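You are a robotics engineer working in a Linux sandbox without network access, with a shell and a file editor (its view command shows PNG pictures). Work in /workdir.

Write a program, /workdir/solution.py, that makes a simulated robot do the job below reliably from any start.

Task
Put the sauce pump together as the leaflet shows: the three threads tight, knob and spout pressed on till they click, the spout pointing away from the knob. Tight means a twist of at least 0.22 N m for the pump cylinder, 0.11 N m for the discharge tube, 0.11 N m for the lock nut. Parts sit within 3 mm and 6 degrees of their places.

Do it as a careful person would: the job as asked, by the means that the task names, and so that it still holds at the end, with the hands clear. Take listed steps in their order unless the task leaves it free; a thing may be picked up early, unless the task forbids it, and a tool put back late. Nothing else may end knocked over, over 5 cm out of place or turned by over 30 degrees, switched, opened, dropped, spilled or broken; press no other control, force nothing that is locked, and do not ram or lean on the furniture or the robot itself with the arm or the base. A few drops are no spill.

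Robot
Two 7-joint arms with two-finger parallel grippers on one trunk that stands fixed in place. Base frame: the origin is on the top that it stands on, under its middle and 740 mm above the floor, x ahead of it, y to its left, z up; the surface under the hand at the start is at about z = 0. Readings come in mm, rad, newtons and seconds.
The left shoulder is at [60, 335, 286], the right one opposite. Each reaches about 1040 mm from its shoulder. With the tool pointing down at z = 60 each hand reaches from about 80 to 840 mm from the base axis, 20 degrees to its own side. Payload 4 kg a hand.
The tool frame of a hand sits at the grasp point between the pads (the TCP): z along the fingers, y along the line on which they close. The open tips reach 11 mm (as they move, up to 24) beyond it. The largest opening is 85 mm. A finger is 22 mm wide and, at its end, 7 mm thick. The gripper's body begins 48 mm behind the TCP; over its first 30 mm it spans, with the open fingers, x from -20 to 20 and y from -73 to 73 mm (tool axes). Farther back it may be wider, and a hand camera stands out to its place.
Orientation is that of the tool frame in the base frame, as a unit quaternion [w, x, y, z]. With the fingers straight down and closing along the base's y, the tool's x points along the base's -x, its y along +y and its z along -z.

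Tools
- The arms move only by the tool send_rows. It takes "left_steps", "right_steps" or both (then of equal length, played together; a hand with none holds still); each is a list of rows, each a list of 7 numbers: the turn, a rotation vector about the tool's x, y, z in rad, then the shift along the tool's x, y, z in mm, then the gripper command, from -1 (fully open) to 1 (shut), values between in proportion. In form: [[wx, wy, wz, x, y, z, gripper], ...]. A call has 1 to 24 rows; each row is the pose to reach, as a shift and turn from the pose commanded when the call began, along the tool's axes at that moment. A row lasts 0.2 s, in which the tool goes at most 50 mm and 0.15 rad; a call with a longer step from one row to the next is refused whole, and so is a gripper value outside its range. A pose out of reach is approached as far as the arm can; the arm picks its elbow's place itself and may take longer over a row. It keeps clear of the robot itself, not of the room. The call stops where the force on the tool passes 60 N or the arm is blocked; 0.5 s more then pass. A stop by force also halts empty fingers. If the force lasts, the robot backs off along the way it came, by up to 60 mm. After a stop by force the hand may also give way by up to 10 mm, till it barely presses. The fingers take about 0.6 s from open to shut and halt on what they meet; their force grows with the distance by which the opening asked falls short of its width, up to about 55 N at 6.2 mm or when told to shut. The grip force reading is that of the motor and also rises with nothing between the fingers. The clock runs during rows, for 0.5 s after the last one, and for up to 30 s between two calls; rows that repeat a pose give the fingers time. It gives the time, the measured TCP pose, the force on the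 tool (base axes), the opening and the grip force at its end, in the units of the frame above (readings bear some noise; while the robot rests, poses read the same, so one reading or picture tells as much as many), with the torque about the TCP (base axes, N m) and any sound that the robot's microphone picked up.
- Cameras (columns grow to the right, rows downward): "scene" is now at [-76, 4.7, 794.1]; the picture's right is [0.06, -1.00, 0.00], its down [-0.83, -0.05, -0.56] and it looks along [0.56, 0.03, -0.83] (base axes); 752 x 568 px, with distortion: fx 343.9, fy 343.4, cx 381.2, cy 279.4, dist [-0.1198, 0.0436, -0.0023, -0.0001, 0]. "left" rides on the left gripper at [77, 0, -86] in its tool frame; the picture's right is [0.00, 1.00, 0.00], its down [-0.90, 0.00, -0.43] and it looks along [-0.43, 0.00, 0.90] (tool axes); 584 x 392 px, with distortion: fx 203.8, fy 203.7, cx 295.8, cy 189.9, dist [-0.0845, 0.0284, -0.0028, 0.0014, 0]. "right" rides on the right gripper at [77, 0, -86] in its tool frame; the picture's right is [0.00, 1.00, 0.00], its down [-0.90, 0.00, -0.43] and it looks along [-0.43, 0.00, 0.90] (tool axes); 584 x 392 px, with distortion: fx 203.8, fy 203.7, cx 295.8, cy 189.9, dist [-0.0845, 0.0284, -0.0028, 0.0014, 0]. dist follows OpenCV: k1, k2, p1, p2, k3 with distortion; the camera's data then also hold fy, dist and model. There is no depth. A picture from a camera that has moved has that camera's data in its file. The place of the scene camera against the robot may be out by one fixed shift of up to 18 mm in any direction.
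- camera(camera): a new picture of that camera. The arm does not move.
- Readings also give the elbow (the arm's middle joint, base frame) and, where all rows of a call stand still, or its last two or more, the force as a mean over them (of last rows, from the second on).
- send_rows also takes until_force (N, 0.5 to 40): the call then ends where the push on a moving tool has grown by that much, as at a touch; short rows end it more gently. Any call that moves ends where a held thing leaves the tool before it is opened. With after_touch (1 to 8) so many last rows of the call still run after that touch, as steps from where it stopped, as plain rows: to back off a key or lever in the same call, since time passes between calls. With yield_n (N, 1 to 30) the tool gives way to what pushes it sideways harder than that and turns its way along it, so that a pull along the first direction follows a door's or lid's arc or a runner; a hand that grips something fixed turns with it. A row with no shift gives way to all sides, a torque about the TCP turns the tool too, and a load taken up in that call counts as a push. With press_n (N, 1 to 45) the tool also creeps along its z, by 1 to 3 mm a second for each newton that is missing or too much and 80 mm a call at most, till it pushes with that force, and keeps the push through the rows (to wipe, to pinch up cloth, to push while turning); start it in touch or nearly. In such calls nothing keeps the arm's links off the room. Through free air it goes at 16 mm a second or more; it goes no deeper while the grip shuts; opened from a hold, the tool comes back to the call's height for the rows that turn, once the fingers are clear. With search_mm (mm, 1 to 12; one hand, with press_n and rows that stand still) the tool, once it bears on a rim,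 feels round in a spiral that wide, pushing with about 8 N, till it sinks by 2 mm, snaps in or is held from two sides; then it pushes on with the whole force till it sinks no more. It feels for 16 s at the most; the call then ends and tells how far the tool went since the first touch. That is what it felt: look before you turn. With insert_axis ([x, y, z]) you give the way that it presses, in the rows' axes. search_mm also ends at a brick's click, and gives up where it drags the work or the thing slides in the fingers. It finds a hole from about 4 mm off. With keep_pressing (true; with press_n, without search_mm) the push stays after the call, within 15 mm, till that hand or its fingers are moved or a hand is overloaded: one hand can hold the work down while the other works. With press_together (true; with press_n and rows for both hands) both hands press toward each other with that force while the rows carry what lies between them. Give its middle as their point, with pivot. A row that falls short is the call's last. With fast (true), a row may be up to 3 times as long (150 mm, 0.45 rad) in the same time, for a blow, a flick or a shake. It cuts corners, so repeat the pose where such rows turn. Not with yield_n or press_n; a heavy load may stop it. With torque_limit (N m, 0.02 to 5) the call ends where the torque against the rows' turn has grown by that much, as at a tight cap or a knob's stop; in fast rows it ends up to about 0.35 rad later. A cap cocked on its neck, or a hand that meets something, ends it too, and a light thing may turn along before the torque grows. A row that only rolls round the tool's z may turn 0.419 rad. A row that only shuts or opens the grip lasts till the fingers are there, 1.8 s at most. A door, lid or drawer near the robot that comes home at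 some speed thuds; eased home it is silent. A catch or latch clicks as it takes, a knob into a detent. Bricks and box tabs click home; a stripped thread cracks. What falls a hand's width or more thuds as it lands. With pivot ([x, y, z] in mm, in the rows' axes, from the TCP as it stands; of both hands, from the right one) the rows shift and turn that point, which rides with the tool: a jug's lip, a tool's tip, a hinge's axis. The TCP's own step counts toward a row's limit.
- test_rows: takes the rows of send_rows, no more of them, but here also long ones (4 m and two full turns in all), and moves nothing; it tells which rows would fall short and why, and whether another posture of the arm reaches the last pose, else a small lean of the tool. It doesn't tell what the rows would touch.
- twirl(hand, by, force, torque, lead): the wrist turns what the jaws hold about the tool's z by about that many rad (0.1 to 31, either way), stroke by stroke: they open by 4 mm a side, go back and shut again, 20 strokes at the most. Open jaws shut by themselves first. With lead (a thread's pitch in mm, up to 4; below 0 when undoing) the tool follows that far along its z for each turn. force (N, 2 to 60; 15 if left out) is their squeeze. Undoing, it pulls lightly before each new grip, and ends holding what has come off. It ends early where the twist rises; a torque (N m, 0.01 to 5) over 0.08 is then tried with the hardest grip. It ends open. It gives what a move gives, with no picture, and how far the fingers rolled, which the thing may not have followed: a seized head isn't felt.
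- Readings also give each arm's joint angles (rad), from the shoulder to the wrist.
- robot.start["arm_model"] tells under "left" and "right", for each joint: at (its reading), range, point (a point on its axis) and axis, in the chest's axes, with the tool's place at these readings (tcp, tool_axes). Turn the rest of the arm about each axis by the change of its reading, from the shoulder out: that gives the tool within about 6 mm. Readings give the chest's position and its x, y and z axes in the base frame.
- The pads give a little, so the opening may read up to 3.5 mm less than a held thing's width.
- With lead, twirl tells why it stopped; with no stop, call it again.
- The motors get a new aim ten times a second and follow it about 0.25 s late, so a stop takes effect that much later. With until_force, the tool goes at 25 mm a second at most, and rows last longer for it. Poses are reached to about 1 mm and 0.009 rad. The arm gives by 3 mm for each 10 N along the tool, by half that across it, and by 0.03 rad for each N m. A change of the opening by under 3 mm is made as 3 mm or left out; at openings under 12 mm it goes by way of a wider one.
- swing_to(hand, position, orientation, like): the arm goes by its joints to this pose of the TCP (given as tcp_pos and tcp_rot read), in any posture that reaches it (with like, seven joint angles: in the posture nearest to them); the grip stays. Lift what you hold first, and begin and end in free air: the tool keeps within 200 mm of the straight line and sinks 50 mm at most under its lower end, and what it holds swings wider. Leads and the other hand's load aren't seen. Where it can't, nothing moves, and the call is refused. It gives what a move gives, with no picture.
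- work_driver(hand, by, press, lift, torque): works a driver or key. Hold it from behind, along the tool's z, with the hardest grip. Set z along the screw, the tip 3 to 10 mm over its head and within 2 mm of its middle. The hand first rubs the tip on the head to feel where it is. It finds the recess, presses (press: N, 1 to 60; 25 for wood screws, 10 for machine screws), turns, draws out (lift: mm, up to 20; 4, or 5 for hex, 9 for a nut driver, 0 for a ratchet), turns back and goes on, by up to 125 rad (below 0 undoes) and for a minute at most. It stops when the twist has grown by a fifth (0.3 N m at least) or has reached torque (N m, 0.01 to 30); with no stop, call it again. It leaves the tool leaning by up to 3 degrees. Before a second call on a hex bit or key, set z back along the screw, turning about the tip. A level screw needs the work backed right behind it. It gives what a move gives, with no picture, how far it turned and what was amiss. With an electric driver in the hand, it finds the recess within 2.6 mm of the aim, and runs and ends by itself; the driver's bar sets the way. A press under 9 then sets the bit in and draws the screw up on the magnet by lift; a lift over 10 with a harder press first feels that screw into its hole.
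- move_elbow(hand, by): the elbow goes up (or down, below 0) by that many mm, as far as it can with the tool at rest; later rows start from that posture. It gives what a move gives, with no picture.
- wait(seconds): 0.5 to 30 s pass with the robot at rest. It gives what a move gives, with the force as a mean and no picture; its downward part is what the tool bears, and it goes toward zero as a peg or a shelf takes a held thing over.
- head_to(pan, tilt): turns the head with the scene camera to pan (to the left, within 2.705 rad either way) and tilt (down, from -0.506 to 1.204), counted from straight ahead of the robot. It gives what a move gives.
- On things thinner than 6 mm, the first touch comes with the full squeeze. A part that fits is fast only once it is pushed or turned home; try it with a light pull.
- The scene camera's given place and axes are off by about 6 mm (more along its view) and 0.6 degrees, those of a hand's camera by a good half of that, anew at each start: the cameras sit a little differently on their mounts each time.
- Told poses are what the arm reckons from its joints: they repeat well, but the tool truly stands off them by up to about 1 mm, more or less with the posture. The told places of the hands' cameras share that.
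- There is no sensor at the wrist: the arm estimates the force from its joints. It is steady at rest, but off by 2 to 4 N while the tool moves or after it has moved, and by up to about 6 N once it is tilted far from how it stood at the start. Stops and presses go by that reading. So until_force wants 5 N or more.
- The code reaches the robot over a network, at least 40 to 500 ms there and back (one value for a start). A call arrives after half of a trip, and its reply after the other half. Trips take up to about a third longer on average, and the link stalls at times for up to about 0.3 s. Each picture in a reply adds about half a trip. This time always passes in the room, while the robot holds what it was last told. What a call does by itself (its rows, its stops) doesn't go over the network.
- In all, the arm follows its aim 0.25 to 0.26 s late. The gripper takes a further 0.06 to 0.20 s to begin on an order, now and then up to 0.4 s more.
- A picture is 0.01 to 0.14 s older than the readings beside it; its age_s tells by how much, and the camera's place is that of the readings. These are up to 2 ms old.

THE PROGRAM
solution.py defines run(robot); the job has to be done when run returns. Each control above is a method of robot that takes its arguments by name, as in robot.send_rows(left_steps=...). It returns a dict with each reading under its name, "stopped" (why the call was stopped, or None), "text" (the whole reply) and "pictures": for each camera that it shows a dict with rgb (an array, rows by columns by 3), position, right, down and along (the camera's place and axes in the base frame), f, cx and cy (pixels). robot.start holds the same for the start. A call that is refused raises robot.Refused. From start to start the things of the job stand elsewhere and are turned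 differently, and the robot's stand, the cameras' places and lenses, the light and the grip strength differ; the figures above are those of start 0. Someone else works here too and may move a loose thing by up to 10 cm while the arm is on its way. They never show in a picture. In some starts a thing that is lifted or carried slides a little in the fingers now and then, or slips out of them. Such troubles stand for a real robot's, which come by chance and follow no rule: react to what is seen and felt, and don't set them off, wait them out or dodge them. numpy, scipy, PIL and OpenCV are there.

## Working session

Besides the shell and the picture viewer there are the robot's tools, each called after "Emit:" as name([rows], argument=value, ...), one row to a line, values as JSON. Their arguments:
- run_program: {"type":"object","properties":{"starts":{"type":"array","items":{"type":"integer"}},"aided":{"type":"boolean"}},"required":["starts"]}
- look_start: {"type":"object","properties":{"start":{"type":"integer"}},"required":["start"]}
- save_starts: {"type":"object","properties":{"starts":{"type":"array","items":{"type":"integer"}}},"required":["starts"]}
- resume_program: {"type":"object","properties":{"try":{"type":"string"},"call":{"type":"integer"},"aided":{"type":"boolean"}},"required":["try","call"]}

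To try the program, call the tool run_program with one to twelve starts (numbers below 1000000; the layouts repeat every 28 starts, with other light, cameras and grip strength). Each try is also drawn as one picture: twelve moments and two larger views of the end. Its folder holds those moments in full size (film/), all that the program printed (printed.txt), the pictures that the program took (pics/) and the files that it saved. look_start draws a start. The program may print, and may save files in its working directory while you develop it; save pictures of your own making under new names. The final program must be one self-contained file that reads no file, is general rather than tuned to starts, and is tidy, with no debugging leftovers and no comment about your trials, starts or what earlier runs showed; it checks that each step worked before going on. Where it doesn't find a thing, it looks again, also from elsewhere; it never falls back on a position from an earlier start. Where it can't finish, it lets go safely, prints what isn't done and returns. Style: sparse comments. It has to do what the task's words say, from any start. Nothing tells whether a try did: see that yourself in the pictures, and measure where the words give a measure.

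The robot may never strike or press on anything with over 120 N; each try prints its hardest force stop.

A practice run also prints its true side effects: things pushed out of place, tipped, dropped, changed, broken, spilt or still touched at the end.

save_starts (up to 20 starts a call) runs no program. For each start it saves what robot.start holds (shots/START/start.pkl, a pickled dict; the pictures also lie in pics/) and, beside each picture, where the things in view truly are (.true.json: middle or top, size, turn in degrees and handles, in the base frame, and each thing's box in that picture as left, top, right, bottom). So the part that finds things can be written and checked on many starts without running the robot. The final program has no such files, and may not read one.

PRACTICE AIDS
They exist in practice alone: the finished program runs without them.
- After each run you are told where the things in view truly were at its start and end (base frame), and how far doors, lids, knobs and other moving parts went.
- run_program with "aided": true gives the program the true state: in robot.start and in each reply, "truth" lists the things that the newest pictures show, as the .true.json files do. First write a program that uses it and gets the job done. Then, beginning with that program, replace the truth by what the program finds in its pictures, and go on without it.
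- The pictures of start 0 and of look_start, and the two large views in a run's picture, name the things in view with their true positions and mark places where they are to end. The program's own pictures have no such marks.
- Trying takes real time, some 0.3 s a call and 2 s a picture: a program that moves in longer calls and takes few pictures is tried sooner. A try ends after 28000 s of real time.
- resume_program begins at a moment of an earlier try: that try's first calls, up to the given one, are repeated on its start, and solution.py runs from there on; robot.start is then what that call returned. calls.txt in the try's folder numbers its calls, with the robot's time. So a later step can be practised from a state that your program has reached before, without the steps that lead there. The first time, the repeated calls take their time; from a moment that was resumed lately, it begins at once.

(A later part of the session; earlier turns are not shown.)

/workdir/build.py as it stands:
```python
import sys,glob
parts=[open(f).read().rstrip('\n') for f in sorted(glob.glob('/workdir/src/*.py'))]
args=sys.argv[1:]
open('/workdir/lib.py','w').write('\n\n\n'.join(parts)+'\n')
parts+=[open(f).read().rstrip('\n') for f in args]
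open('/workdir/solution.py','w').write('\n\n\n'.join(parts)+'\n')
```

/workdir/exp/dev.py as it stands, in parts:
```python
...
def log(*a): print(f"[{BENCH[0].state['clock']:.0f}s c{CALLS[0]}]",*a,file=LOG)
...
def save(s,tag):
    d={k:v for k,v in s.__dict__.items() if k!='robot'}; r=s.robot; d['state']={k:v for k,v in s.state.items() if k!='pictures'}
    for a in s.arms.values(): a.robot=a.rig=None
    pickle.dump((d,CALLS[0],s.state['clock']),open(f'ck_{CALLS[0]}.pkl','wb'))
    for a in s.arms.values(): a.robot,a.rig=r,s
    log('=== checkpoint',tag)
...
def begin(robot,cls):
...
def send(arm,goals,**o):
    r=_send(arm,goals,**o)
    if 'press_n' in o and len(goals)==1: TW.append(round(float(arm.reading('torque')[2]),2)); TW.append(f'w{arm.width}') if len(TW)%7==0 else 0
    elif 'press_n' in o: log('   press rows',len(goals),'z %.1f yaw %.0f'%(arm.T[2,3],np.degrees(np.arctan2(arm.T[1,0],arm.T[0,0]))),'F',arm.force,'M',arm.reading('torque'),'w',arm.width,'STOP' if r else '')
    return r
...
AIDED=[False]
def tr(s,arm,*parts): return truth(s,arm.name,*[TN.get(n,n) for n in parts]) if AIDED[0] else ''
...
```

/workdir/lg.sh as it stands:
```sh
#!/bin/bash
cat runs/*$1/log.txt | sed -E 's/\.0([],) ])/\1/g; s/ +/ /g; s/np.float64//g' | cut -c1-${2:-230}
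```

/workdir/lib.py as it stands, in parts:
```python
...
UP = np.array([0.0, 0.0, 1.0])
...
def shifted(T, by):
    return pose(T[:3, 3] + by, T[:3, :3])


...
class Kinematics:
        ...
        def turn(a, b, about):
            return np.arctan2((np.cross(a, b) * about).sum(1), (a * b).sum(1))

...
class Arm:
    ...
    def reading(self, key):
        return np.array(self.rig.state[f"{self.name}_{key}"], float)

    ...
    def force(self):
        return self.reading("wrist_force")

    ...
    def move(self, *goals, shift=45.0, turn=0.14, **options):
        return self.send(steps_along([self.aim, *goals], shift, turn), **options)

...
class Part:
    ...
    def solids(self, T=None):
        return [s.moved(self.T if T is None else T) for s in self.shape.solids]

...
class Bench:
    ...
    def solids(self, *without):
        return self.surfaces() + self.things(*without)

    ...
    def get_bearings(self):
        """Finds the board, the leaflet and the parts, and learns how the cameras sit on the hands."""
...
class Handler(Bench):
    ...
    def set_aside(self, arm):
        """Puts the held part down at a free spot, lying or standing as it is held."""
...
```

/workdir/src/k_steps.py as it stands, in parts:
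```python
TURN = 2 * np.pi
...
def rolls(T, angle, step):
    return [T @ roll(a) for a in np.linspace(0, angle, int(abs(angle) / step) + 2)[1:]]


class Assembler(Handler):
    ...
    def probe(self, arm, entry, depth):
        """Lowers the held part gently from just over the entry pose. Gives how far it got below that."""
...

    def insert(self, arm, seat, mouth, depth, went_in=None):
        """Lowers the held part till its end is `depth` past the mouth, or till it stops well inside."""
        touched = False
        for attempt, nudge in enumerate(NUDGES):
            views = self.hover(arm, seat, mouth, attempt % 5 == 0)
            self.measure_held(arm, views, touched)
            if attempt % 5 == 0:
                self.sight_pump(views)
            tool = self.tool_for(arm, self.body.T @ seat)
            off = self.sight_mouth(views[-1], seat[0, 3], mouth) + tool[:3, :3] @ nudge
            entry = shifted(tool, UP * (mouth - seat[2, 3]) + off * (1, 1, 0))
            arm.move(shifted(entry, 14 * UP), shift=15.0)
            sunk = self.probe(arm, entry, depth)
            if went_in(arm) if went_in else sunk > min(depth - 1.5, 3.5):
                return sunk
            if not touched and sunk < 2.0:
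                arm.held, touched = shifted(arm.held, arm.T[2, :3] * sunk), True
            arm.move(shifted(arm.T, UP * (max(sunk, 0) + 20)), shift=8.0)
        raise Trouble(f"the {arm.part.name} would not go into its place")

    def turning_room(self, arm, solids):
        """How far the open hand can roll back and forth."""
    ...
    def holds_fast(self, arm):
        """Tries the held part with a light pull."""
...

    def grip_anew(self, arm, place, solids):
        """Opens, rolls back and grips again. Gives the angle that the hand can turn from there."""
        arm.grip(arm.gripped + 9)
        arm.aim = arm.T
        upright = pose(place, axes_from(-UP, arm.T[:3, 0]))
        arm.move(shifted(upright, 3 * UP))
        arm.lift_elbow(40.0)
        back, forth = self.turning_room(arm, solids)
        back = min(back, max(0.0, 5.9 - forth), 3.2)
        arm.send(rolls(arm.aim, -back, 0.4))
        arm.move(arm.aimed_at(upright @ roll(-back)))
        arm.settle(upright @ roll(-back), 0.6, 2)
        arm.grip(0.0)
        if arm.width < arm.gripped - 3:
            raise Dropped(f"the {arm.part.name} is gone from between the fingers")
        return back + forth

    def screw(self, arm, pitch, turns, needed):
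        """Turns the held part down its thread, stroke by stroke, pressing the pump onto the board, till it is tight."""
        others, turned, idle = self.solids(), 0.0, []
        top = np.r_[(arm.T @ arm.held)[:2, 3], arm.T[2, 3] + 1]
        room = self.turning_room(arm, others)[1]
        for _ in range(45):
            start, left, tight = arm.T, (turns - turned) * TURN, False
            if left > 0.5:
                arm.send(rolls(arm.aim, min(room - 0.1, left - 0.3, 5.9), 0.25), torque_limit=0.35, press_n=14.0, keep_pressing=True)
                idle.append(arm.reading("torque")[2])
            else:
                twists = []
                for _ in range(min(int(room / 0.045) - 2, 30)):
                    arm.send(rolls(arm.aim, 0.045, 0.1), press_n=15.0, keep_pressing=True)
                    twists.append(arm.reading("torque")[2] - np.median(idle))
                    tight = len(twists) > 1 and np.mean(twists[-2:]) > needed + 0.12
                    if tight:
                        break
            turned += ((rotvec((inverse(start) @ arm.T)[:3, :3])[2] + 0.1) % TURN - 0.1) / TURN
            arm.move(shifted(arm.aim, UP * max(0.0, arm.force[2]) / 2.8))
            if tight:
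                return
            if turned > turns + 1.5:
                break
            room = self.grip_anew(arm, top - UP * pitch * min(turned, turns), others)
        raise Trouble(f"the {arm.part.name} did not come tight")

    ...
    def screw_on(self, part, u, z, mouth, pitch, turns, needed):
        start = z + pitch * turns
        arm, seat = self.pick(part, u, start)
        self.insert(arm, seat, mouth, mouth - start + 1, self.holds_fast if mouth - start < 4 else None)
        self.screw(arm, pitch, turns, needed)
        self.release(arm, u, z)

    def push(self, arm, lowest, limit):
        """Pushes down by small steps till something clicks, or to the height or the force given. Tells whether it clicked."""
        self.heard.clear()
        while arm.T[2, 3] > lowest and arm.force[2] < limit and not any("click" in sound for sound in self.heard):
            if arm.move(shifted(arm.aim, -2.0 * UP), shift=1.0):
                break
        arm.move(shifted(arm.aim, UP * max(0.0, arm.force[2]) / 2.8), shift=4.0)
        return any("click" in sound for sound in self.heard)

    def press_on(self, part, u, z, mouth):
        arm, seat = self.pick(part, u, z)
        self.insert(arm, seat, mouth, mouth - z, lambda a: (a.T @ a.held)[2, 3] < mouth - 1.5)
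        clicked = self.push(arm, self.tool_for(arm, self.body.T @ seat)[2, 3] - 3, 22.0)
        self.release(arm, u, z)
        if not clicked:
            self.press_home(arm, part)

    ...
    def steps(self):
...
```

```bash
cd /workdir && cat src/e_shapes.py src/g_parts.py
```

```text
class Shape:
    """A rigid thing in its own frame.

    creases: point, tangent, the normals of the two faces, 1 if convex, weight.
    limbs: points on an axis (centre, axis, radius, slope) whose outline depends on the view.
    """

    def __init__(self, creases=(), limbs=(), solids=()):
        self.creases, self.limbs = np.reshape(creases, (-1, 14)), np.reshape(limbs, (-1, 8))
        self.solids = list(solids)

    def __add__(self, other):
        return Shape(np.vstack([self.creases, other.creases]), np.vstack([self.limbs, other.limbs]),
                     self.solids + other.solids)

    def moved(self, T):
        creases, limbs = self.creases.copy(), self.limbs.copy()
        creases[:, :3], limbs[:, :3] = apply(T, creases[:, :3]), apply(T, limbs[:, :3])
        creases[:, 3:12] = (creases[:, 3:12].reshape(-1, 3) @ T[:3, :3].T).reshape(-1, 9)
        limbs[:, 3:6] = limbs[:, 3:6] @ T[:3, :3].T
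        return Shape(creases, limbs, [s.moved(T) for s in self.solids])

    def around(self, point, radius):
        """The edges near a point."""
        return Shape(*(rows[np.linalg.norm(rows[:, :3] - point, axis=1) < radius] for rows in (self.creases, self.limbs)),
                     self.solids)

    def edges(self, eye):
        """Points, tangents and weights of the edges seen from the eye."""
        c = self.creases
        sight = unit(eye - c[:, :3])
        facing = np.stack([(sight * c[:, 6:9]).sum(1), (sight * c[:, 9:12]).sum(1)])
        seen = np.where(c[:, 12] > 0, facing.max(0) > 0.12, facing.min(0) > 0.2)
        weight = c[:, 13] * np.where(facing.min(0) > 0.1, 0.5, 1.0)
        centre, axis, radius, slope = self.limbs[:, :3], self.limbs[:, 3:6], self.limbs[:, 6], self.limbs[:, 7]
        ahead = ((eye - centre) * axis).sum(1)
        across = eye - centre - ahead[:, None] * axis
        cosine = (radius + slope * ahead) / (np.linalg.norm(across, axis=1) + 1e-9)
        keep = np.abs(cosine) < 0.93
        points, tangents, weights = [c[seen, :3]], [c[seen, 3:6]], [weight[seen]]
        for side in (-1, 1):
            out = unit(across) * cosine[:, None] + side * np.cross(axis, unit(across)) * np.sqrt(
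                np.clip(1 - cosine**2, 0, 1))[:, None]
            points.append((centre + out * radius[:, None])[keep])
            tangents.append(unit(axis + out * slope[:, None])[keep])
            weights.append(np.linalg.norm(np.cross(unit(eye - centre), axis), axis=1)[keep])
        points, tangents, weights = np.vstack(points), np.vstack(tangents), np.concatenate(weights)
        free = np.ones(len(points), bool)
        for solid in self.solids:
            free &= ~solid.hides(points, eye, -0.5)
        return points[free], tangents[free], weights[free]


def lathe(*profile, spacing=2.5):
    """A turned part from its outline (radius, height): bottom bore, up the outside, top bore."""
    p = np.array(profile, float)
    ways = unit(np.diff(p, axis=0))
    creases, limbs, solids = [], [], []
    for k, (r, z) in enumerate(p):
        before, after = ways[max(k - 1, 0)], ways[min(k, len(ways) - 1)]
        plain = before @ after > 0.99
        convex = plain or before[0] * after[1] - before[1] * after[0] > 0
        for a in np.linspace(0, 2 * np.pi, max(16, int(2 * np.pi * r / spacing)), endpoint=False) if r else ():
            out = heading(a)
            creases.append([*(r * out + z * UP), *np.cross(UP, out), *(before[1] * out - before[0] * UP),
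                            *(after[1] * out - after[0] * UP), convex, 2.0 if plain else 1.0 if convex else 0.6])
    for (r0, z0), (r1, z1) in zip(p, p[1:]):
        if z1 > z0:
            count = int(np.hypot(z1 - z0, r1 - r0) / spacing)
            for s in (np.arange(count) + 0.5) / max(count, 1):
                limbs.append([0, 0, z0 + s * (z1 - z0), *UP, r0 + s * (r1 - r0), (r1 - r0) / (z1 - z0)])
            cuts = np.linspace((r0, z0), (r1, z1), 2 + int(abs(r1 - r0) / 3))
            solids += [Solid(pose((0, 0, (a[1] + b[1]) / 2)), (min(a[0], b[0]), (b[1] - a[1]) / 2))
                       for a, b in zip(cuts, cuts[1:])]
    return Shape(creases, limbs, solids)


def block(centre, half, spacing=4.0):
    """A box with its upper and upright edges."""
    half, basis, creases = np.array(half, float), np.eye(3), []
    for k in range(3):
        i, j = (k + 1) % 3, (k + 2) % 3
        for si, sj in ((1, 1), (1, -1), (-1, 1), (-1, -1)):
            n1, n2 = si * basis[i], sj * basis[j]
            count = int(2 * half[k] / spacing)
            for s in (np.arange(count) + 0.5) / max(count, 1) * 2 - 1:
                creases.append([*(centre + half * (n1 + n2 + s * basis[k])), *basis[k], *n1, *n2, 1,
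                                0.4 if min(n1[2], n2[2]) < 0 else 1.0])
    return Shape(creases, (), [Solid(pose(centre), half)])


def hole(centre, radius, facing=1):
    ring = lathe((radius + 1, 0), (radius, 0)) if facing > 0 else lathe((radius, 0), (radius + 1, 0))
    return Shape(ring.creases[np.abs(np.hypot(*ring.creases[:, :2].T) - radius) < 0.1]).moved(pose(centre))


def ball(radius):
    k = np.arange(18)
    z = (k + 0.5) / 18
    axes = np.column_stack([np.sqrt(1 - z**2) * np.cos(2.4 * k), np.sqrt(1 - z**2) * np.sin(2.4 * k), z])
    return Shape((), [[0, 0, radius, *a, radius, 0] for a in axes], [Solid(pose(UP * radius), (0.7 * radius,) * 2)])


def pipe(corners, radius, spacing=2.5):
    corners, limbs, solids = np.array(corners, float), [], []
    for a, b in zip(corners, corners[1:]):
        count = max(1, int(norm(b - a) / spacing))
        limbs += [[*(a + (b - a) * (k + 0.5) / count), *unit(b - a), radius, 0] for k in range(count)]
        solids.append(Solid(pose((a + b) / 2, axes_from(b - a)), (radius, norm(b - a) / 2)))
    end = hole((0, 0, 0), radius).moved(pose(corners[-1], axes_from(corners[-1] - corners[-2])))
    end.creases[:, 9:12], end.creases[:, 13] = unit(end.creases[:, :3] - corners[-1]), 1.0
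    return Shape((), limbs, solids) + end
BOARD_TOP, BODY_TOP = 12.0, 26.0
BOARD_MIDDLE, BOARD_HALF = np.array([0.0, -45.0]), np.array([290.0, 140.0])
BIG_PORT, SMALL_PORT = -24.0, 38.0
SPINS = np.arange(16) * np.pi / 8
PEGS = [(250, -50, 3, 21), (125, -50, 5.2, 21), (210, 30, 5.2, 27), (150, 35, 9.2, 23), (-200, -120, 3, 21),
        (-195, -50, 4.6, 25), (0, -105, 6.5, 15), (-60, -105, 7.5, 15), (-240, 35, 20, 22), (-130, -105, 16, 25),
        (60, -105, 4, 25), (-258.3, -120, 4, 25), (-258.3, -55, 4, 25), (165, -135, 18, 20), (245, -135, 18, 20)]


def ring(bore, radius, height):
    return lathe((bore, 0), (radius, 0), (radius, height), (bore, height))


BOARD = block((*BOARD_MIDDLE, BOARD_TOP / 2), (*BOARD_HALF, BOARD_TOP / 2), 12)
BODY = (block((0, 0, 18.8), (56.1, 27.1, 6.8))
        + lathe((15.3, BODY_TOP), (15.3, 38), (9.5, 38)).moved(pose((BIG_PORT, 0, 0)))
        + lathe((10.3, BODY_TOP), (10.3, 38), (8, 38)).moved(pose((SMALL_PORT, 0, 0))))
LEAFLET = (block((0, 0, 148.5), (210, 1.5, 148.5), 15).moved(pose((0, -95, 1), rot(-0.47 * EX)))
           + block((0, 0, 1), (210, 96, 1), 15))


def grasp(centre, width, depth, pitch=0.0, side=1, azimuth=0.0):
    """The tool in a part's frame: leaning by pitch from the part's top, the tips `depth` past the centre."""
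    z = -np.cos(pitch) * UP - np.sin(pitch) * heading(azimuth)
    y = side * heading(azimuth + np.pi / 2)
    return pose(centre + z * (depth - finger_reach(width)), np.column_stack([np.cross(y, z), y, z]))


class Part:
    """A part of the pump. Its frame stands on the middle of its lower end, as it is mounted.

    grips: height, radius and tip depths of each place that the fingers can take; the first one serves to mount it.
    tilts: the angles of its axis at which it can rest. leans: those of the hand when it is mounted.
    usual: how well it matches a picture of itself. marked: which of its solids bear the colour.
    """

    def __init__(self, name, shape, colour, grips, tilts=(0,), leans=(0,), home=None, squeeze=7.0, layer="tones",
                 usual=0.6, marked=slice(None)):
        self.name, self.shape, self.colour, self.grips = name, shape, colour, grips
        self.tilts, self.leans, self.home = np.radians(tilts), np.radians(leans), home and pose(home)
        self.squeeze, self.layer, self.usual, self.marked = squeeze, layer, usual, marked
        self.round, self.spins, self.T, self.seat = bool(grips), SPINS, None, None
        self.skin = skin(shape.solids)
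        self.middle = (self.skin.min(axis=0) + self.skin.max(axis=0)) / 2
        self.size = np.linalg.norm(self.skin - self.middle, axis=1).max()
        self.height = self.skin[:, 2].max()

    @cached_property
    def core(self):
        """Points just under its coloured surface."""
        sizes = [(s.T, s.half + s.margin) for s in self.shape.solids[self.marked]]
        return thinned(skin([Solid(T, np.maximum(half - 3, 0.45 * half)) for T, half in sizes]), 24)

    @property
    def centre(self):
        return apply(self.T, self.middle)

    def solids(self, T=None):
        return [s.moved(self.T if T is None else T) for s in self.shape.solids]

    def grasps(self, mounting):
        """Each way to hold it: the tool's pose in its frame, the width held and a cost."""
        pitches = self.leans if mounting else np.radians(np.arange(0, 181, 15))
        return [(grasp(z * UP, 2 * radius, depth, pitch, side) @ pose(aside * EX), 2 * radius,
                 0.5 * k + 0.4 * j + 2.0 * pitch * mounting + 0.25 * abs(aside))
                for k, (z, radius, depths) in enumerate(self.grips[:1] if mounting else self.grips)
                for j, depth in enumerate(depths) for pitch in pitches for side in (1, -1)
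                for aside in ((0, 6, -6) if self.size < 25 and (pitch or not mounting or len(self.tilts) == 1) else (0,))]

    def rests(self):
        return [rot(EY * tilt) for tilt in self.tilts]


class Ball(Part):
    def __init__(self, name, radius, colour):
        super().__init__(name, ball(radius), colour, [(radius, radius, (4.0, 2.0))], leans=(0, 20, 40), squeeze=3.0)
        self.shape.solids = [Solid(pose(UP * radius), (0, 0), radius)]
        self.middle, self.size, self.height = UP * radius, radius, 2 * radius
        self.skin = self.middle + radius * np.vstack([np.eye(3), -np.eye(3)])


class Seal(Part):
    """A soft ring: it buckles in any but the lightest grip, and holds best by its flats."""

    def __init__(self):
        super().__init__("seal", ring(16.8, 22.5, 5), "red", [(2.5, 22.5, (5.5,))], home=(-130, -105, 20), squeeze=1.9)
        self.home, self.spins = self.home @ roll(np.radians(15)), np.radians(np.arange(0, 360, 30))


class Plate(Part):
    def __init__(self):
        shape = block((0, 0, 2.5), (60, 28, 2.5))
        for u, radius in ((BIG_PORT, 10.3), (SMALL_PORT, 7.1)):
            shape += hole((u, 0, 5), radius)
        super().__init__("bridge plate", shape, "black", [], home=(205, -135, 21))

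    def grasps(self, mounting):
        return [(grasp(np.array([u, 0, 2.5]), 56, depth, pitch, side), 56.0, 0.1 * abs(u - 20) + 0.2 * (7 - depth) + 2 * abs(pitch))
                for u in (20, 30) for depth in (7, 1.5) for pitch in (0, 0.3, -0.3) for side in (1, -1)]


class Spout(Part):
    def __init__(self):
        shape = lathe((6.4, 0), (10.8, 0), (10.8, 15.3), (10.8, 20.2), (6.3, 24.3)) + pipe(
            [(0, 0, 24.3), (0, 0, 34.5), (2.3, 0, 39.8), (7.5, 0, 42), (45, 0, 42.6), (51.6, 0, 39.7), (62, 0, 24.8)], 5.9)
        super().__init__("spout", shape, "red", [])

    def grasps(self, mounting):
        ways = [(grasp(z * UP, 21.6, depth, pitch, side, azimuth), 21.6, 1.5 * abs(pitch - 0.8) + 0.1 * (9 - depth))
                for z in (10,) for depth in (9, 6) for pitch in np.radians((30, 40, 50, 60, 70, 80, 90))
                for azimuth in (np.pi / 2, -np.pi / 2) for side in (1, -1)]
        if mounting:
            return ways
        along = pose((26, 0, 42.3), rot(EY * np.pi / 2))
        return ways + [(along @ grasp(np.zeros(3), 11.8, depth, pitch, side, azimuth), 11.8, 0.5)
                       for depth in (6, 3.5) for pitch in np.radians((45, 70, 90, 110, 135))
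                       for azimuth in (np.pi / 2, -np.pi / 2) for side in (1, -1)]

    def rests(self):
        return [rot(EX * np.radians(tilt)) for tilt in (102, -102, 80, -80)]


def thinned(items, count):
    return items[np.random.default_rng(0).permutation(len(items))[:count]]


def skin(solids):
    """Points spread over the outside of the solids."""
    points = []
    for s in solids:
        spans = [np.linspace(-h, h, 2 + int(h / 6)) for h in s.half]
        if len(spans) == 2:
            angles = np.linspace(0, 2 * np.pi, 4 * (2 + int(s.half[0] / 10)), endpoint=False)
            local = [s.half[0] * heading(a) + z * UP for a in angles for z in spans[1]]
        else:
            local = lattice(*spans, 0)[:, :3]
        points.append(apply(s.T, local))
    return np.vstack(points)


def kit():
    """The parts in the leaflet's order."""
    cylinder = lathe((16.5, 0), (19.6, 0), (19.6, 2.4), (20.7, 2.4), (20.7, 15.4), (20.3, 15.4), (20.3, 84.6), (16.5, 84.6))
    tube = lathe((11.3, 0), (14.6, 0), (14.6, 17.5), (7.5, 24), (7.5, 74.5), (11.7, 74.5), (11.7, 90.5), (5.7, 90.5),
                 (5.7, 135), (3.7, 135))
    plunger = lathe((0, 0), (16.1, 0), (16.1, 14.5), (3.9, 14.5), (3.9, 168.5), (0, 168.5))
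    bush = lathe((4.2, 0), (9.2, 0), (9.2, 5.2), (14, 5.2), (14, 15), (4.2, 15))
    knob = lathe((4.5, 0), (10.5, 0), (10.5, 12), (18.8, 24.7), (13.2, 31.2), (0, 31.2))
    collars = [Part(f"{which} collar", ring(4.4, 11.3, 10), "blue", [(5, 11.3, (4, 2))], (0, 90), (0, 15, 30),
                    home=(-258.3, v, 17), squeeze=4.0) for which, v in (("first", -55), ("second", -120))]
    return [
        Part("body", BODY, "steel", [], usual=0.5, marked=slice(1)),
        Ball("white ball", 8.0, "white"),
        Ball("blue ball", 6.5, "blue"),
        Seal(),
        Part("cylinder", cylinder, "steel", [(68, 20.3, (10, 14)), (50, 20.3, (12, 8))], (0, 90, 180)),
        Part("discharge tube", tube, "steel", [(82.5, 11.7, (7.5, 5)), (60, 7.5, (8, 5)), (112, 5.7, (7, 4))], (0, 92.3, 84),
             usual=0.42),
        Part("plunger", plunger, "white", [(150, 3.9, (10,)), (60, 3.9, (7, 4)), (90, 3.9, (6, 3))], (0, 94.5),
             usual=0.4, marked=slice(1)),
        Plate(),
        Part("lock nut", ring(6.9, 13.6, 12), "brass", [(6, 13.6, (3.5, 2))], (0, 45, 90)),
        Part("guide bush", bush, "white", [(10.1, 14, (4, 2, 1))], (0, 45, 90, 135, 180), (25, 32), squeeze=4.0),
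        *collars,
        Part("spring", ring(7, 9, 50), "wire", [(36, 9, (7, 4)), (25, 9, (7, 4)), (14, 9, (7, 4))], (0, 90), squeeze=3.0,
             layer="grain", usual=0.38),
        Part("washer", ring(4.6, 11.9, 5), "red", [(2.5, 11.9, (5,))], leans=(0, 15, 30), home=(60, -105, 21), squeeze=4.0),
        Part("knob", knob, "black", [(24.7, 18.8, (9, 5)), (6, 10.5, (4,))], (0, 70, 180)),
        Spout()]
```

```bash
cd /workdir; grep -h -A1 "fast" runs/03*/log.txt runs/04[0-3]*/log.txt | sed -E 's/ +/ /g' | cut -c1-170 | head -50
```

```text
[576s c249] fast False
[585s c256] down: end [38.4 -0.3 32.9] F [-2. 0.4 1.1] STOP [('rge tube', [35.7, -14.8, 99.8], -44.0, 0, [32.0, 167.0])]
[588s c258] fast True
[591s c259] press rows 5 z 130.9 yaw -112 F [-5.1 -3.4 13.2] M [-0.23 -0.01 0.12] w 23.5 
--
[868s c385] fast False [-1. -1.3 5.6 -1.85]
[881s c392] down: end [ 38.7 0.4 129.7] F [1.1 1.4 3.4] STOP [('lock nut', [35.0, -17.0, 135.8], -19.0, 0, [130.0, 142.0])]
[886s c395] fast False [ 1. -0.3 5.2 -0.85]
[898s c402] down: end [ 38.1 -0.3 132.9] F [-0.5 2.6 1.2] STOP [('lock nut', [34.3, -17.7, 139.8], -20.0, 0, [133.0, 146.0])]
[903s c405] fast False [1. 0. 3.3 1.38]
[915s c412] down: end [ 38.6 0.5 129.6] F [0.6 0.5 2.5] STOP [('lock nut', [35.0, -17.0, 135.8], -20.0, 0, [130.0, 142.0])]
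[920s c415] fast False [-0.4 1. 4.7 -1.57]
[931s c420] held lock nut 0.56 d [-0.3 0.19 0.42] [ 0.1 -1.8 0. ] end [-0.86 0.84 26.17] th 5
--
[947s c430] fast False [0.9 0.2 3. 1.6]
[955s c437] down: end [ 37.1 0.3 160.5] F [-0.5 -0.1 1.2] STOP [('lock nut', [34.3, -17.7, 166.8], -20.0, 1, [161.0, 174.0])]
[960s c440] fast False [ 0.3 -0.3 4.1 0.18]
[969s c447] down: end [ 38.5 -1.3 160.1] F [-0.3 0.6 1.7] STOP [('lock nut', [34.3, -19.1, 166.8], -20.0, 1, [161.0, 174.0])]
[975s c450] fast False [ 0.7 -1. 3.9 0.97]
[983s c457] down: end [ 39.7 0.3 159.9] F [-0.3 -0.4 2.9] STOP [('lock nut', [37.1, -17.7, 166.8], -20.0, 1, [161.0, 173.0])]
[988s c460] fast False [2.1 0.8 4.4 0.15]
[998s c465] held lock nut 0.61 d [-0.22 -0.06 0.3 ] [ 0.1 -1.5 0. ] end [-1.23 0.77 26.46] th 8
--
[1013s c475] fast False [ 1.7 0.9 4.9 -0.73]
[1021s c482] down: end [ 37.1 0.6 160.1] F [0.5 1.2 1.7] STOP [('lock nut', [33.6, -17.0, 167.8], -21.0, 2, [161.0, 174.0])]
[1026s c485] fast False [ 0.5 -0.5 4.6 -0.25]
[1034s c492] down: end [ 38.7 -0.8 159.8] F [0.3 0.8 2.6] STOP [('lock nut', [35.0, -18.4, 166.8], -21.0, 2, [161.0, 174.0])]
[1039s c495] fast False [ 1.4 0.3 4.6 -0.2]
[1047s c502] down: end [ 37.7 -1.4 159.8] F [-0.6 0.7 1.9] STOP [('lock nut', [34.3, -19.1, 166.8], -21.0, 2, [161.0, 174.0])]
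[1053s c505] fast False [ 0.7 -1.3 4.7 0.13]
[1062s c510] held lock nut 0.63 d [-0.19 0.04 0.12] [ 0.1 -1.2 0. ] end [-1.55 0.8 26.57] th 11
--
[1077s c518] fast False [ 0.4 -0.2 5.6 -1.7]
[1087s c525] down: end [ 36.4 0.7 158.6] F [ 0.5 -0.3 2.6] STOP [('lock nut', [33.6, -17.0, 165.8], -22.0, 6, [158.0, 174.0])]
[1092s c528] fast False [ 1.2 0. 4.7 -0.27]
[1097s c532] down: end [ 38.7 -1.7 158.6] F [ 0. -0.5 1.8] STOP [('lock nut', [35.0, -19.8, 165.8], -23.0, 7, [158.0, 174.0])]
[1102s c535] fast False [ 0.7 -0.3 4. 0.5]
[1103s c536] ! insert the lock nut would not go into its place
--
[1162s c565] fast False [ 1. 0. 4.4 -0. ]
[1171s c572] down: end [ 37.4 -0.1 160.9] F [ 0.6 -0.7 1.9] STOP [('lock nut', [37.8, -21.2, 166.8], -7.0, 1, [161.0, 173.0])]
[1176s c575] fast False [ 0.7 -0.8 4.6 0. ]
[1182s c580] down: end [ 37.3 -0.5 160.8] F [ 1.1 -0.4 3.4] STOP [('lock nut', [37.8, -21.2, 166.8], -7.0, 2, [160.0, 174.0])]
[1187s c583] fast False [ 2.2 -0.8 4.4 1. ]
[1195s c590] down: end [ 38.2 0.1 160.8] F [-0.2 -0.3 0.2] STOP [('lock nut', [38.5, -20.5, 166.8], -7.0, 2, [160.0, 174.0])]
[1200s c593] fast False [-0.7 -0.8 4.1 -0.07]
[1211s c599] held lock nut 0.63 d [-0.32 0.02 0.17] [ 0. -4.5 0. ] end [-1.43 0.78 25.45] th 20
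--
[1226s c609] fast False [ 1.1 -0.6 4.8 -0.15]
[1234s c616] down: end [ 37. 0.4 160.2] F [-0.4 1.2 2.3] STOP [('lock nut', [40.6, -21.2, 166.8], -12.0, 7, [159.0, 175.0])]
```

```bash
cd /workdir && for s in 0 3 5; do echo == $s; ./lg.sh 044_start$s 170 | grep -E "inspect|down: end.*cylinder|fast" | head -11; done; ./lg.sh 034_start8 220 | grep -n -A14 "plan cylinder.*final" | head -40
```

```text
== 0
[169s c75] inspect white ball like 1.08 dz 3 tint 0.94 t 0 [8, 9]
[210s c103] inspect blue ball like 0.60 dz 10 tint 0.97 t 0 [18, 19]
[252s c135] inspect seal like 1.10 dz -0.6 tint 0.88 t 0.2 [28, 29]
[358s c195] down: end [-23.6 0. 37.8] F [ 0.9 -1.5 -0.3] STOP [('cylinder', [-23.8, 2.4, 80.3], -105, 0, [37, 122])]
[361s c198] fast False [-2.1 -2.7 4.9 -0.82]
[372s c209] down: end [-23.1 2. 38.2] F [ 1.2 -1.1 -1.8] STOP [('cylinder', [-23.1, 4.5, 79.3], -105, 0, [37, 122])]
[376s c212] fast False [-4.3 -4. 4.7 -1.03]
[387s c223] down: end [-24.4 2. 38.8] F [ 0.6 -2.6 0.3] STOP [('cylinder', [-24.5, 4.5, 79.3], -105, 0, [37, 122])]
[391s c226] fast False [-2.3 -2.2 4.7 -0.93]
[401s c237] down: end [-21.3 3. 39. ] F [ 0.4 -0.8 0.1] STOP [('cylinder', [-21, 5.2, 79.3], -105, 0, [37, 122])]
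[405s c240] fast False [-1.5 -2.8 4.5 0.02]
== 3
[179s c73] inspect white ball like 1.21 dz 4 tint 0.94 t 0 [8, 9]
[227s c103] inspect blue ball like 0.61 dz 11.3 tint 0.97 t 0 [18, 19]
[276s c134] inspect seal like 1.05 dz -0.6 tint 0.85 t 0.2 [28, 29]
[352s c174] down: end [-23.5 -0.1 37.4] F [-1. 3.6 2.7] [('cylinder', [-23.4, -0.2, 79.1], -167, 0, [37, 122])]
[356s c177] fast False [-2.5 -2. 4.6 -1. ]
[369s c188] down: end [-23.2 -0.1 37.8] F [ 0.8 1.4 -1.5] STOP [('cylinder', [-24.1, -0.9, 79.1], -164, 0, [37, 122])]
[374s c191] fast False [-3.4 -2.5 5.5 -2.33]
[387s c202] down: end [-25.4 1.4 38.5] F [ 1.3 4. -1.1] STOP [('cylinder', [-24.8, 1.3, 79.1], -161, 0, [37, 122])]
[392s c205] fast False [-3.5 -2.7 4.7 -1.28]
[404s c216] down: end [-27.4 2.9 38.9] F [ 1.2 4.4 -0.1] STOP [('cylinder', [-27, 2, 79.1], -157, 0, [37, 122])]
[409s c219] fast False [-2.6 -1.4 4.7 -1.47]
== 5
[169s c74] inspect white ball like 1.09 dz 2.6 tint 0.94 t 0 [8, 9]
[205s c101] inspect blue ball like 0.72 dz 10.6 tint 0.94 t 0 [18, 19]
[246s c133] inspect seal like 1.05 dz -0.2 tint 0.87 t 0.3 [28, 29]
[349s c193] down: end [-24.8 -0. 39.1] F [ 2.4 -1.8 0.9] STOP [('cylinder', [-25.5, -0.8, 79], -143, 0, [37, 122])]
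[352s c196] fast False [-1.2 -1.7 5.5 -1.62]
[363s c207] down: end [-26.8 2.8 39.1] F [1.5 0.1 0.9] STOP [('cylinder', [-26.2, 1.3, 79], -142, 0, [37, 122])]
[367s c210] fast False [-1.2 -0.3 5.2 -1.95]
[377s c221] down: end [-24.5 -0.7 40.1] F [ 0.4 -0.9 0.4] STOP [('cylinder', [-22.7, -2.2, 80], -142, 3, [37, 124])]
[381s c224] fast False [-1.7 -1.9 4.7 -0.78]
[390s c235] down: end [-22.7 0.6 40.2] F [ 1.6 -0.2 0.3] STOP [('cylinder', [-21.2, -0.8, 80], -142, 1, [37, 123])]
[394s c238] fast False [-1.7 -2. 5.2 -1.35]
```

```bash
cd /workdir && python3 - <<'E'
import re
p='src/k_steps.py'; s=open(p).read()
s=s.replace('''            sunk = self.probe(arm, entry, depth)
            if went_in(arm) if went_in else sunk > min(depth - 1.5, 3.5):
                return sunk
            if not touched and sunk < 2.0:''','''            sunk = self.probe(arm, entry, depth)
            if sunk > min(depth - 3.5, 3.5) and (done := confirm(arm) if confirm else sunk > min(depth - 1.5, 3.5)):
                return done
            if not touched and sunk < 2.0 < depth - 1:''')
s=s.replace("def insert(self, arm, seat, mouth, depth, went_in=None):","def insert(self, arm, seat, mouth, depth, confirm=None):")
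s=s.replace('''    def grip_anew(self''','''    def stroke(self, arm, angle):
        """Turns the held part while pressing the pump onto the board. Gives the twist at the end."""
        arm.send(rolls(arm.aim, angle, 0.25), torque_limit=0.35, press_n=14.0, keep_pressing=True)
        return arm.reading("torque")[2]

    def ease_off(self, arm):
        arm.move(shifted(arm.aim, UP * max(0.0, arm.force[2]) / 2.8), shift=4.0)

    def start_thread(self, arm):
        """Gives the part a first turn. Tells by how much, if the thread has taken it."""
        angle = float(np.clip(self.turning_room(arm, self.solids())[1] - 0.1, 0.3, 2.0))
        self.stroke(arm, angle)
        self.ease_off(arm)
        return angle * self.holds_fast(arm)

    def grip_anew(self''')
s=s.replace('''    def screw(self, arm, pitch, turns, needed):
        """Turns the held part down its thread, stroke by stroke, pressing the pump onto the board, till it is tight."""
        others, turned, idle = self.solids(), 0.0, []''','''    def screw(self, arm, pitch, turns, needed, turned):
        """Turns the held part down its thread, stroke by stroke, till it is tight."""
        others, idle = self.solids(), []''')
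s=s.replace('''            if left > 0.5:
                arm.send(rolls(arm.aim, min(room - 0.1, left - 0.3, 5.9), 0.25), torque_limit=0.35, press_n=14.0, keep_pressing=True)
                idle.append(arm.reading("torque")[2])
            else:''','''            if left > 0.5 and room > 0.3:
                idle.append(self.stroke(arm, min(room - 0.1, left - 0.3, 5.9)))
            elif left <= 0.5:''')
s=s.replace('''            arm.move(shifted(arm.aim, UP * max(0.0, arm.force[2]) / 2.8))
            if tight:''','''            self.ease_off(arm)
            if tight:''')
s=s.replace('''        arm.move(shifted(arm.aim, UP * max(0.0, arm.force[2]) / 2.8), shift=4.0)
        return any("click"''','''        self.ease_off(arm)
        return any("click"''')
s=s.replace('''        self.insert(arm, seat, mouth, mouth - start + 1, self.holds_fast if mouth - start < 4 else None)
        self.screw(arm, pitch, turns, needed)''','''        turned = self.insert(arm, seat, mouth, mouth - start + 1, self.start_thread)
        self.screw(arm, pitch, turns, needed, turned / TURN)''')
s=s.replace("self.insert(arm, seat, mouth, mouth - z, lambda a: (a.T @ a.held)[2, 3] < mouth - 1.5)","self.insert(arm, seat, mouth, min(mouth - z, 4.5), lambda a: (a.T @ a.held)[2, 3] < mouth - 1.5)")
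open(p,'w').write(s)
E
cat > exp/x2.py <<'E'
NUDGES=NUDGES[:4]
def run(robot):
    s,fresh=begin(robot,Assembler); P=s.parts; AIDED[0]='truth' in s.robot.camera(camera='left')
    try:
        if fresh: s.get_bearings(); save(s,'bearings')
        S={n:r for n,*r in s.steps()}
        for name in ['cylinder','discharge tube','spout','plunger','knob']:
            if P[name].seat is None:
                try: S[name][0](P[name],*S[name][1:]); s.last=getattr(s,'last','left'); log(tr(s,s.arms[s.last],name,'pump body','discharge tube','plunger')); save(s,name)
                except Trouble as e:
                    log('FAILED',name,e)
                    if name in('cylinder','discharge tube'): raise
                    for a in s.arms.values():
                        if a.part: s.set_aside(a)
    except Exception: log(traceback.format_exc()); print(traceback.format_exc()[-300:])
E
python3 build.py exp/dev.py exp/x2.py && python3 -c "import solution"
```

```text
(no output)
```

Emit:
resume_program(try="044_start2", call=140, aided=true)

```text
start 2: the program ran to its end; ended at 618 s after 217 calls; force stops 0; side effects: sp tube is still touched; picture: runs/045_start2/film.png
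truly, at the start (base frame, mm): large valve ball middle [736.0, -27.0, 20.0], turned 143.0 degrees; small valve ball middle [543.0, 24.0, 19.0], turned -35.0 degrees; cylinder seal middle [686.0, -63.0, 23.0], turned 135.0 degrees; plunger middle [698.0, -222.0, 96.0], turned -24.0 degrees; bridge plate middle [470.0, 195.0, 24.0], turned 135.0 degrees; guide bush middle [511.0, -128.0, 20.0], turned 60.0 degrees; gauging collar middle [787.0, -143.0, 22.0], turned 135.0 degrees; gauging collar middle [741.0, -189.0, 22.0], turned 135.0 degrees; return spring middle [602.0, 77.0, 37.0], turned 137.0 degrees; spring washer middle [552.0, 71.0, 24.0], turned 135.0 degrees; pump cylinder middle [626.0, -135.0, 33.0], turned -157.0 degrees; discharge tube middle [379.0, -93.0, 13.0], turned 24.0 degrees; lock nut middle [634.0, 33.0, 18.0], turned 141.0 degrees; pump knob middle [394.0, 139.0, 28.0], turned 116.0 degrees; pump spout middle [548.0, 150.0, 21.0], turned 46.0 degrees; sauce pump leaflet middle [310.0, -211.0, 133.0], turned 141.0 degrees
truly, at the end (base frame, mm): large valve ball middle [536.0, -58.0, 34.0], turned 155.0 degrees; small valve ball middle [490.0, -15.0, 33.0], turned -34.0 degrees; cylinder seal middle [535.0, -58.0, 28.0], turned 158.0 degrees; plunger middle [698.0, -222.0, 96.0], turned -24.0 degrees; bridge plate middle [471.0, 195.0, 24.0], turned 135.0 degrees; guide bush middle [512.0, -128.0, 20.0], turned 60.0 degrees; gauging collar middle [787.0, -143.0, 22.0], turned 135.0 degrees; gauging collar middle [742.0, -189.0, 22.0], turned 135.0 degrees; return spring middle [603.0, 77.0, 37.0], turned 137.0 degrees; spring washer middle [552.0, 71.0, 24.0], turned 135.0 degrees; pump cylinder middle [535.0, -59.0, 73.0], turned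 -103.0 degrees; discharge tube middle [495.0, -20.0, 125.0], turned 77.0 degrees; lock nut middle [634.0, 33.0, 18.0], turned 141.0 degrees; pump knob middle [394.0, 140.0, 28.0], turned 116.0 degrees; pump spout middle [548.0, 150.0, 21.0], turned 46.0 degrees; pump body middle [518.0, -43.0, 25.0], turned 136.0 degrees
checkpoint (1.6324555320335972, '/workdir/runs/044_start2/ck_140.pkl')
uth - start + 1, self.start_thread)
  File "solution.py", line 1970, in g
    try: r=f(s,*a,**k)
           ~^^^^^^^^^^
  File "solution.py", line 1727, in insert
    raise Trouble(f"the {arm.part.name} would not go into its place")
<run_path>.Trouble: the discharge tube would not go into its place
```

```bash
cd /workdir; ./lg.sh 045_start2 210 | grep -v "^.*pump 0\.[0-9]s" | head -120
```

```text
[284s c141] plan cylinder 0.5s right to [-144. 42. 12.] t0 w 40.6 pitch 75 tool tilt 14 -> 75 from [-137.9 -12. 33.5] t 89.5
[293s c146] examine cylinder 0.8s True [-136.5 -8.8 32.8] t 90 like 0.73 th [0, 1]
[305s c153] taken cylinder width 40.5/40.6 now 40.5 grip 34.1
[314s c156] held cylinder 0.57 d [ 0.12 0.38 -0.64] [-0. 0.4 0.2] end [65.66 0.27 29.45] th 2
[320s c160] plan cylinder 0.1s right final w 40.6 pitch 0 tool tilt 0 -> 0 from [-144. 42. 54.3] t 0.0
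[330s c165] examine cylinder 0.2s True [-143.2 40. 54.3] t 0 like 0.81 th [3, 4]
[339s c170] taken cylinder width 40.0/40.6 now 40 grip 34.8
[346s c174] held cylinder 0.58 d [-0.55 0.09 -1.82] [-0.1 -0.9 -0. ] end [-1.33 -0.14 78.62] th 5
[346s c174] mouth off (tool) [-0.36 -0.45 -0. ] [8]
[356s c182] down: end [-24.2 -1.2 38.8] F [ 2.3 0.9 -0.6] STOP [('cylinder', [-23.7, -1.1, 80], -83, 1, [37, 122])]
[359s c183] press rows 7 z 116.6 yaw -154 F [-1.9 -0.8 11. ] M [ 0.11 0.35 -0.07] w 39.6 
[364s c187] fast True [9.6 4.4 0.1 7.47]
[382s c196] press rows 13 z 116.4 yaw -153 F [-3.8 -0.5 12.4] M [-0.1 0.63 0.2 ] w 39.6 
[399s c205] press rows 13 z 114 yaw -148 F [-3.8 -2.7 13. ] M [ 0.17 0.16 -0.03] w 39.6 
[419s c214] press rows 13 z 113.2 yaw -142 F [-3.3 -1.1 13.5] M [0.06 0.22 0.01] w 39.6 
[437s c223] press rows 13 z 113.1 yaw -136 F [-2.4 0. 14.2] M [-0.28 0.07 0.17] w 39.6 
[454s c232] press rows 13 z 111.6 yaw -130 F [ 0.1 -1.7 12.6] M [-0.24 0.19 0.16] w 39.6 
[469s c241] press rows 6 z 111 yaw -31 F [-0.6 -1.6 12.3] M [-0.04 0.3 0.03] w 39.6 
[507s c276] twists 0.1 -0.15 -0.25 -0.04 -0.11 -0.11 -0.1 w39.6 -0.16 -0.08 -0.01 -0.07 -0.15 -0.1 w39.6 0.02 0.09 0.18 -0.04 -0.09 -0.04 w39.6 -0.03 0.08 0.24 0.43 0.73 [('ge plate', [205.2, -135.8, 24], 135, 
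[520s c283] inspect cylinder like 0.99 dz 0.6 tint 0.68 t 0.3 [11, 12]
[520s c284] [('plunger', [-250, -0.8, 96], -24, 0, [12, 181]), ('cylinder', [-24.4, -1.8, 73], -103, 0, [31, 116]), ('rge tube', [67, 133.1, 13], 24, 92, [-11, 37]), ('ump body', [-0.4, -1.8, 25], 135, 0, [12, 
[520s c284] === checkpoint cylinder
[520s c284] plan discharge tube 0.8s right to [-144. 42. 12.] t0 w 23.4 pitch 60 tool tilt 32 -> 60 from [ 66.2 132.6 13.7] t 91.8
[528s c289] examine discharge tube 0.1s True [ 66. 132.7 13.4] t 92.5 like 0.94 th [13, 14]
[536s c294] taken discharge tube width 23.5/23.4 now 23.5 grip 38.6
[540s c296] held discharge tube 0.40 d [-0.5 0.14 -0.89] [ 0.2 -0.4 0.4] end [-71.34 -0.4 57.3 ] th 15
[547s c300] plan discharge tube 0.2s right final w 23.4 pitch 0 tool tilt 0 -> 0 from [-144. 42. 79.5] t 0.0
[557s c306] examine discharge tube 0.2s True [-143.2 40.6 79.5] t 0 like 0.83 th [16, 17]
[565s c310] taken discharge tube width 23.5/23.4 now 23.5 grip 34.6
[573s c314] held discharge tube 0.53 d [ 0.33 -0.04 -2.69] [ 0.6 -0.2 0. ] end [ 0.52 -0.76 96.66] th 18
[573s c314] mouth off (tool) [ 0.51 0.1 -0. ] [21]
[582s c322] down: end [39.5 0.7 34.6] F [-0.9 0.4 1.8] [('rge tube', [37.8, -1.9, 100], 78, 0, [32, 167])]
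[583s c324] down: end [39.4 0.6 34.6] F [-2.2 -0.5 6.7] [('rge tube', [37.8, -1.9, 100], 78, 0, [32, 167])]
[586s c327] held discharge tube 0.51 d [ 0.91 -0. -0.11] [-0.3 2.6 0. ] end [ 4.52 -0.42 96.49] th 22
[586s c327] mouth off (tool) [0. 0. 0.] [23]
[595s c335] down: end [38.4 0. 40.6] F [ 1.3 -0.7 0.5] STOP [('rge tube', [36.4, -1.9, 105], 77, 1, [38, 173])]
[597s c338] held discharge tube 0.39 d [-1.1 -0. 0.04] [-0.1 0.5 0. ] end [ 4.06 -0.35 99.06] th 24
[597s c338] mouth off (tool) [-0.9 -1.24 0.04] [25]
[606s c346] down: end [37.6 1.3 37.9] F [1.5 0. 0.4] STOP [('rge tube', [36.4, -0.5, 106], 77, 0, [38, 173])]
[609s c349] held discharge tube 0.40 d [-0.15 -0. 0.01] [-0.1 0.1 0. ] end [ 4.08 -0.17 99.06] th 26
[609s c349] mouth off (tool) [-0.85 -1.42 0.04] [27]
[616s c356] down: end [36.8 1.2 38. ] F [ 0.4 -0.4 0.7] STOP [('rge tube', [35.7, -1.2, 106], 77, 0, [38, 173])]
[618s c357] ! insert the discharge tube would not go into its place
[618s c357] FAILED discharge tube the discharge tube would not go into its place
[618s c357] Traceback (most recent call last):
 File "solution.py", line 2090, in run
 try: S[name][0](P[name],*S[name][1:]); s.last=getattr(s,'last','left'); log(tr(s,s.arms[s.last],name,'pump body','discharge tube','plunger')); save(s,name)
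 ~~~~~~~~~~^^^^^^^^^^^^^^^^^^^^^^
 File "solution.py", line 1860, in screw_on
 turned = self.insert(arm, seat, mouth, mouth - start + 1, self.start_thread)
 File "solution.py", line 1970, in g
 try: r=f(s,*a,**k)
 ~^^^^^^^^^^
 File "solution.py", line 1727, in insert
 raise Trouble(f"the {arm.part.name} would not go into its place")
<run_path>.Trouble: the discharge tube would not go into its place
```

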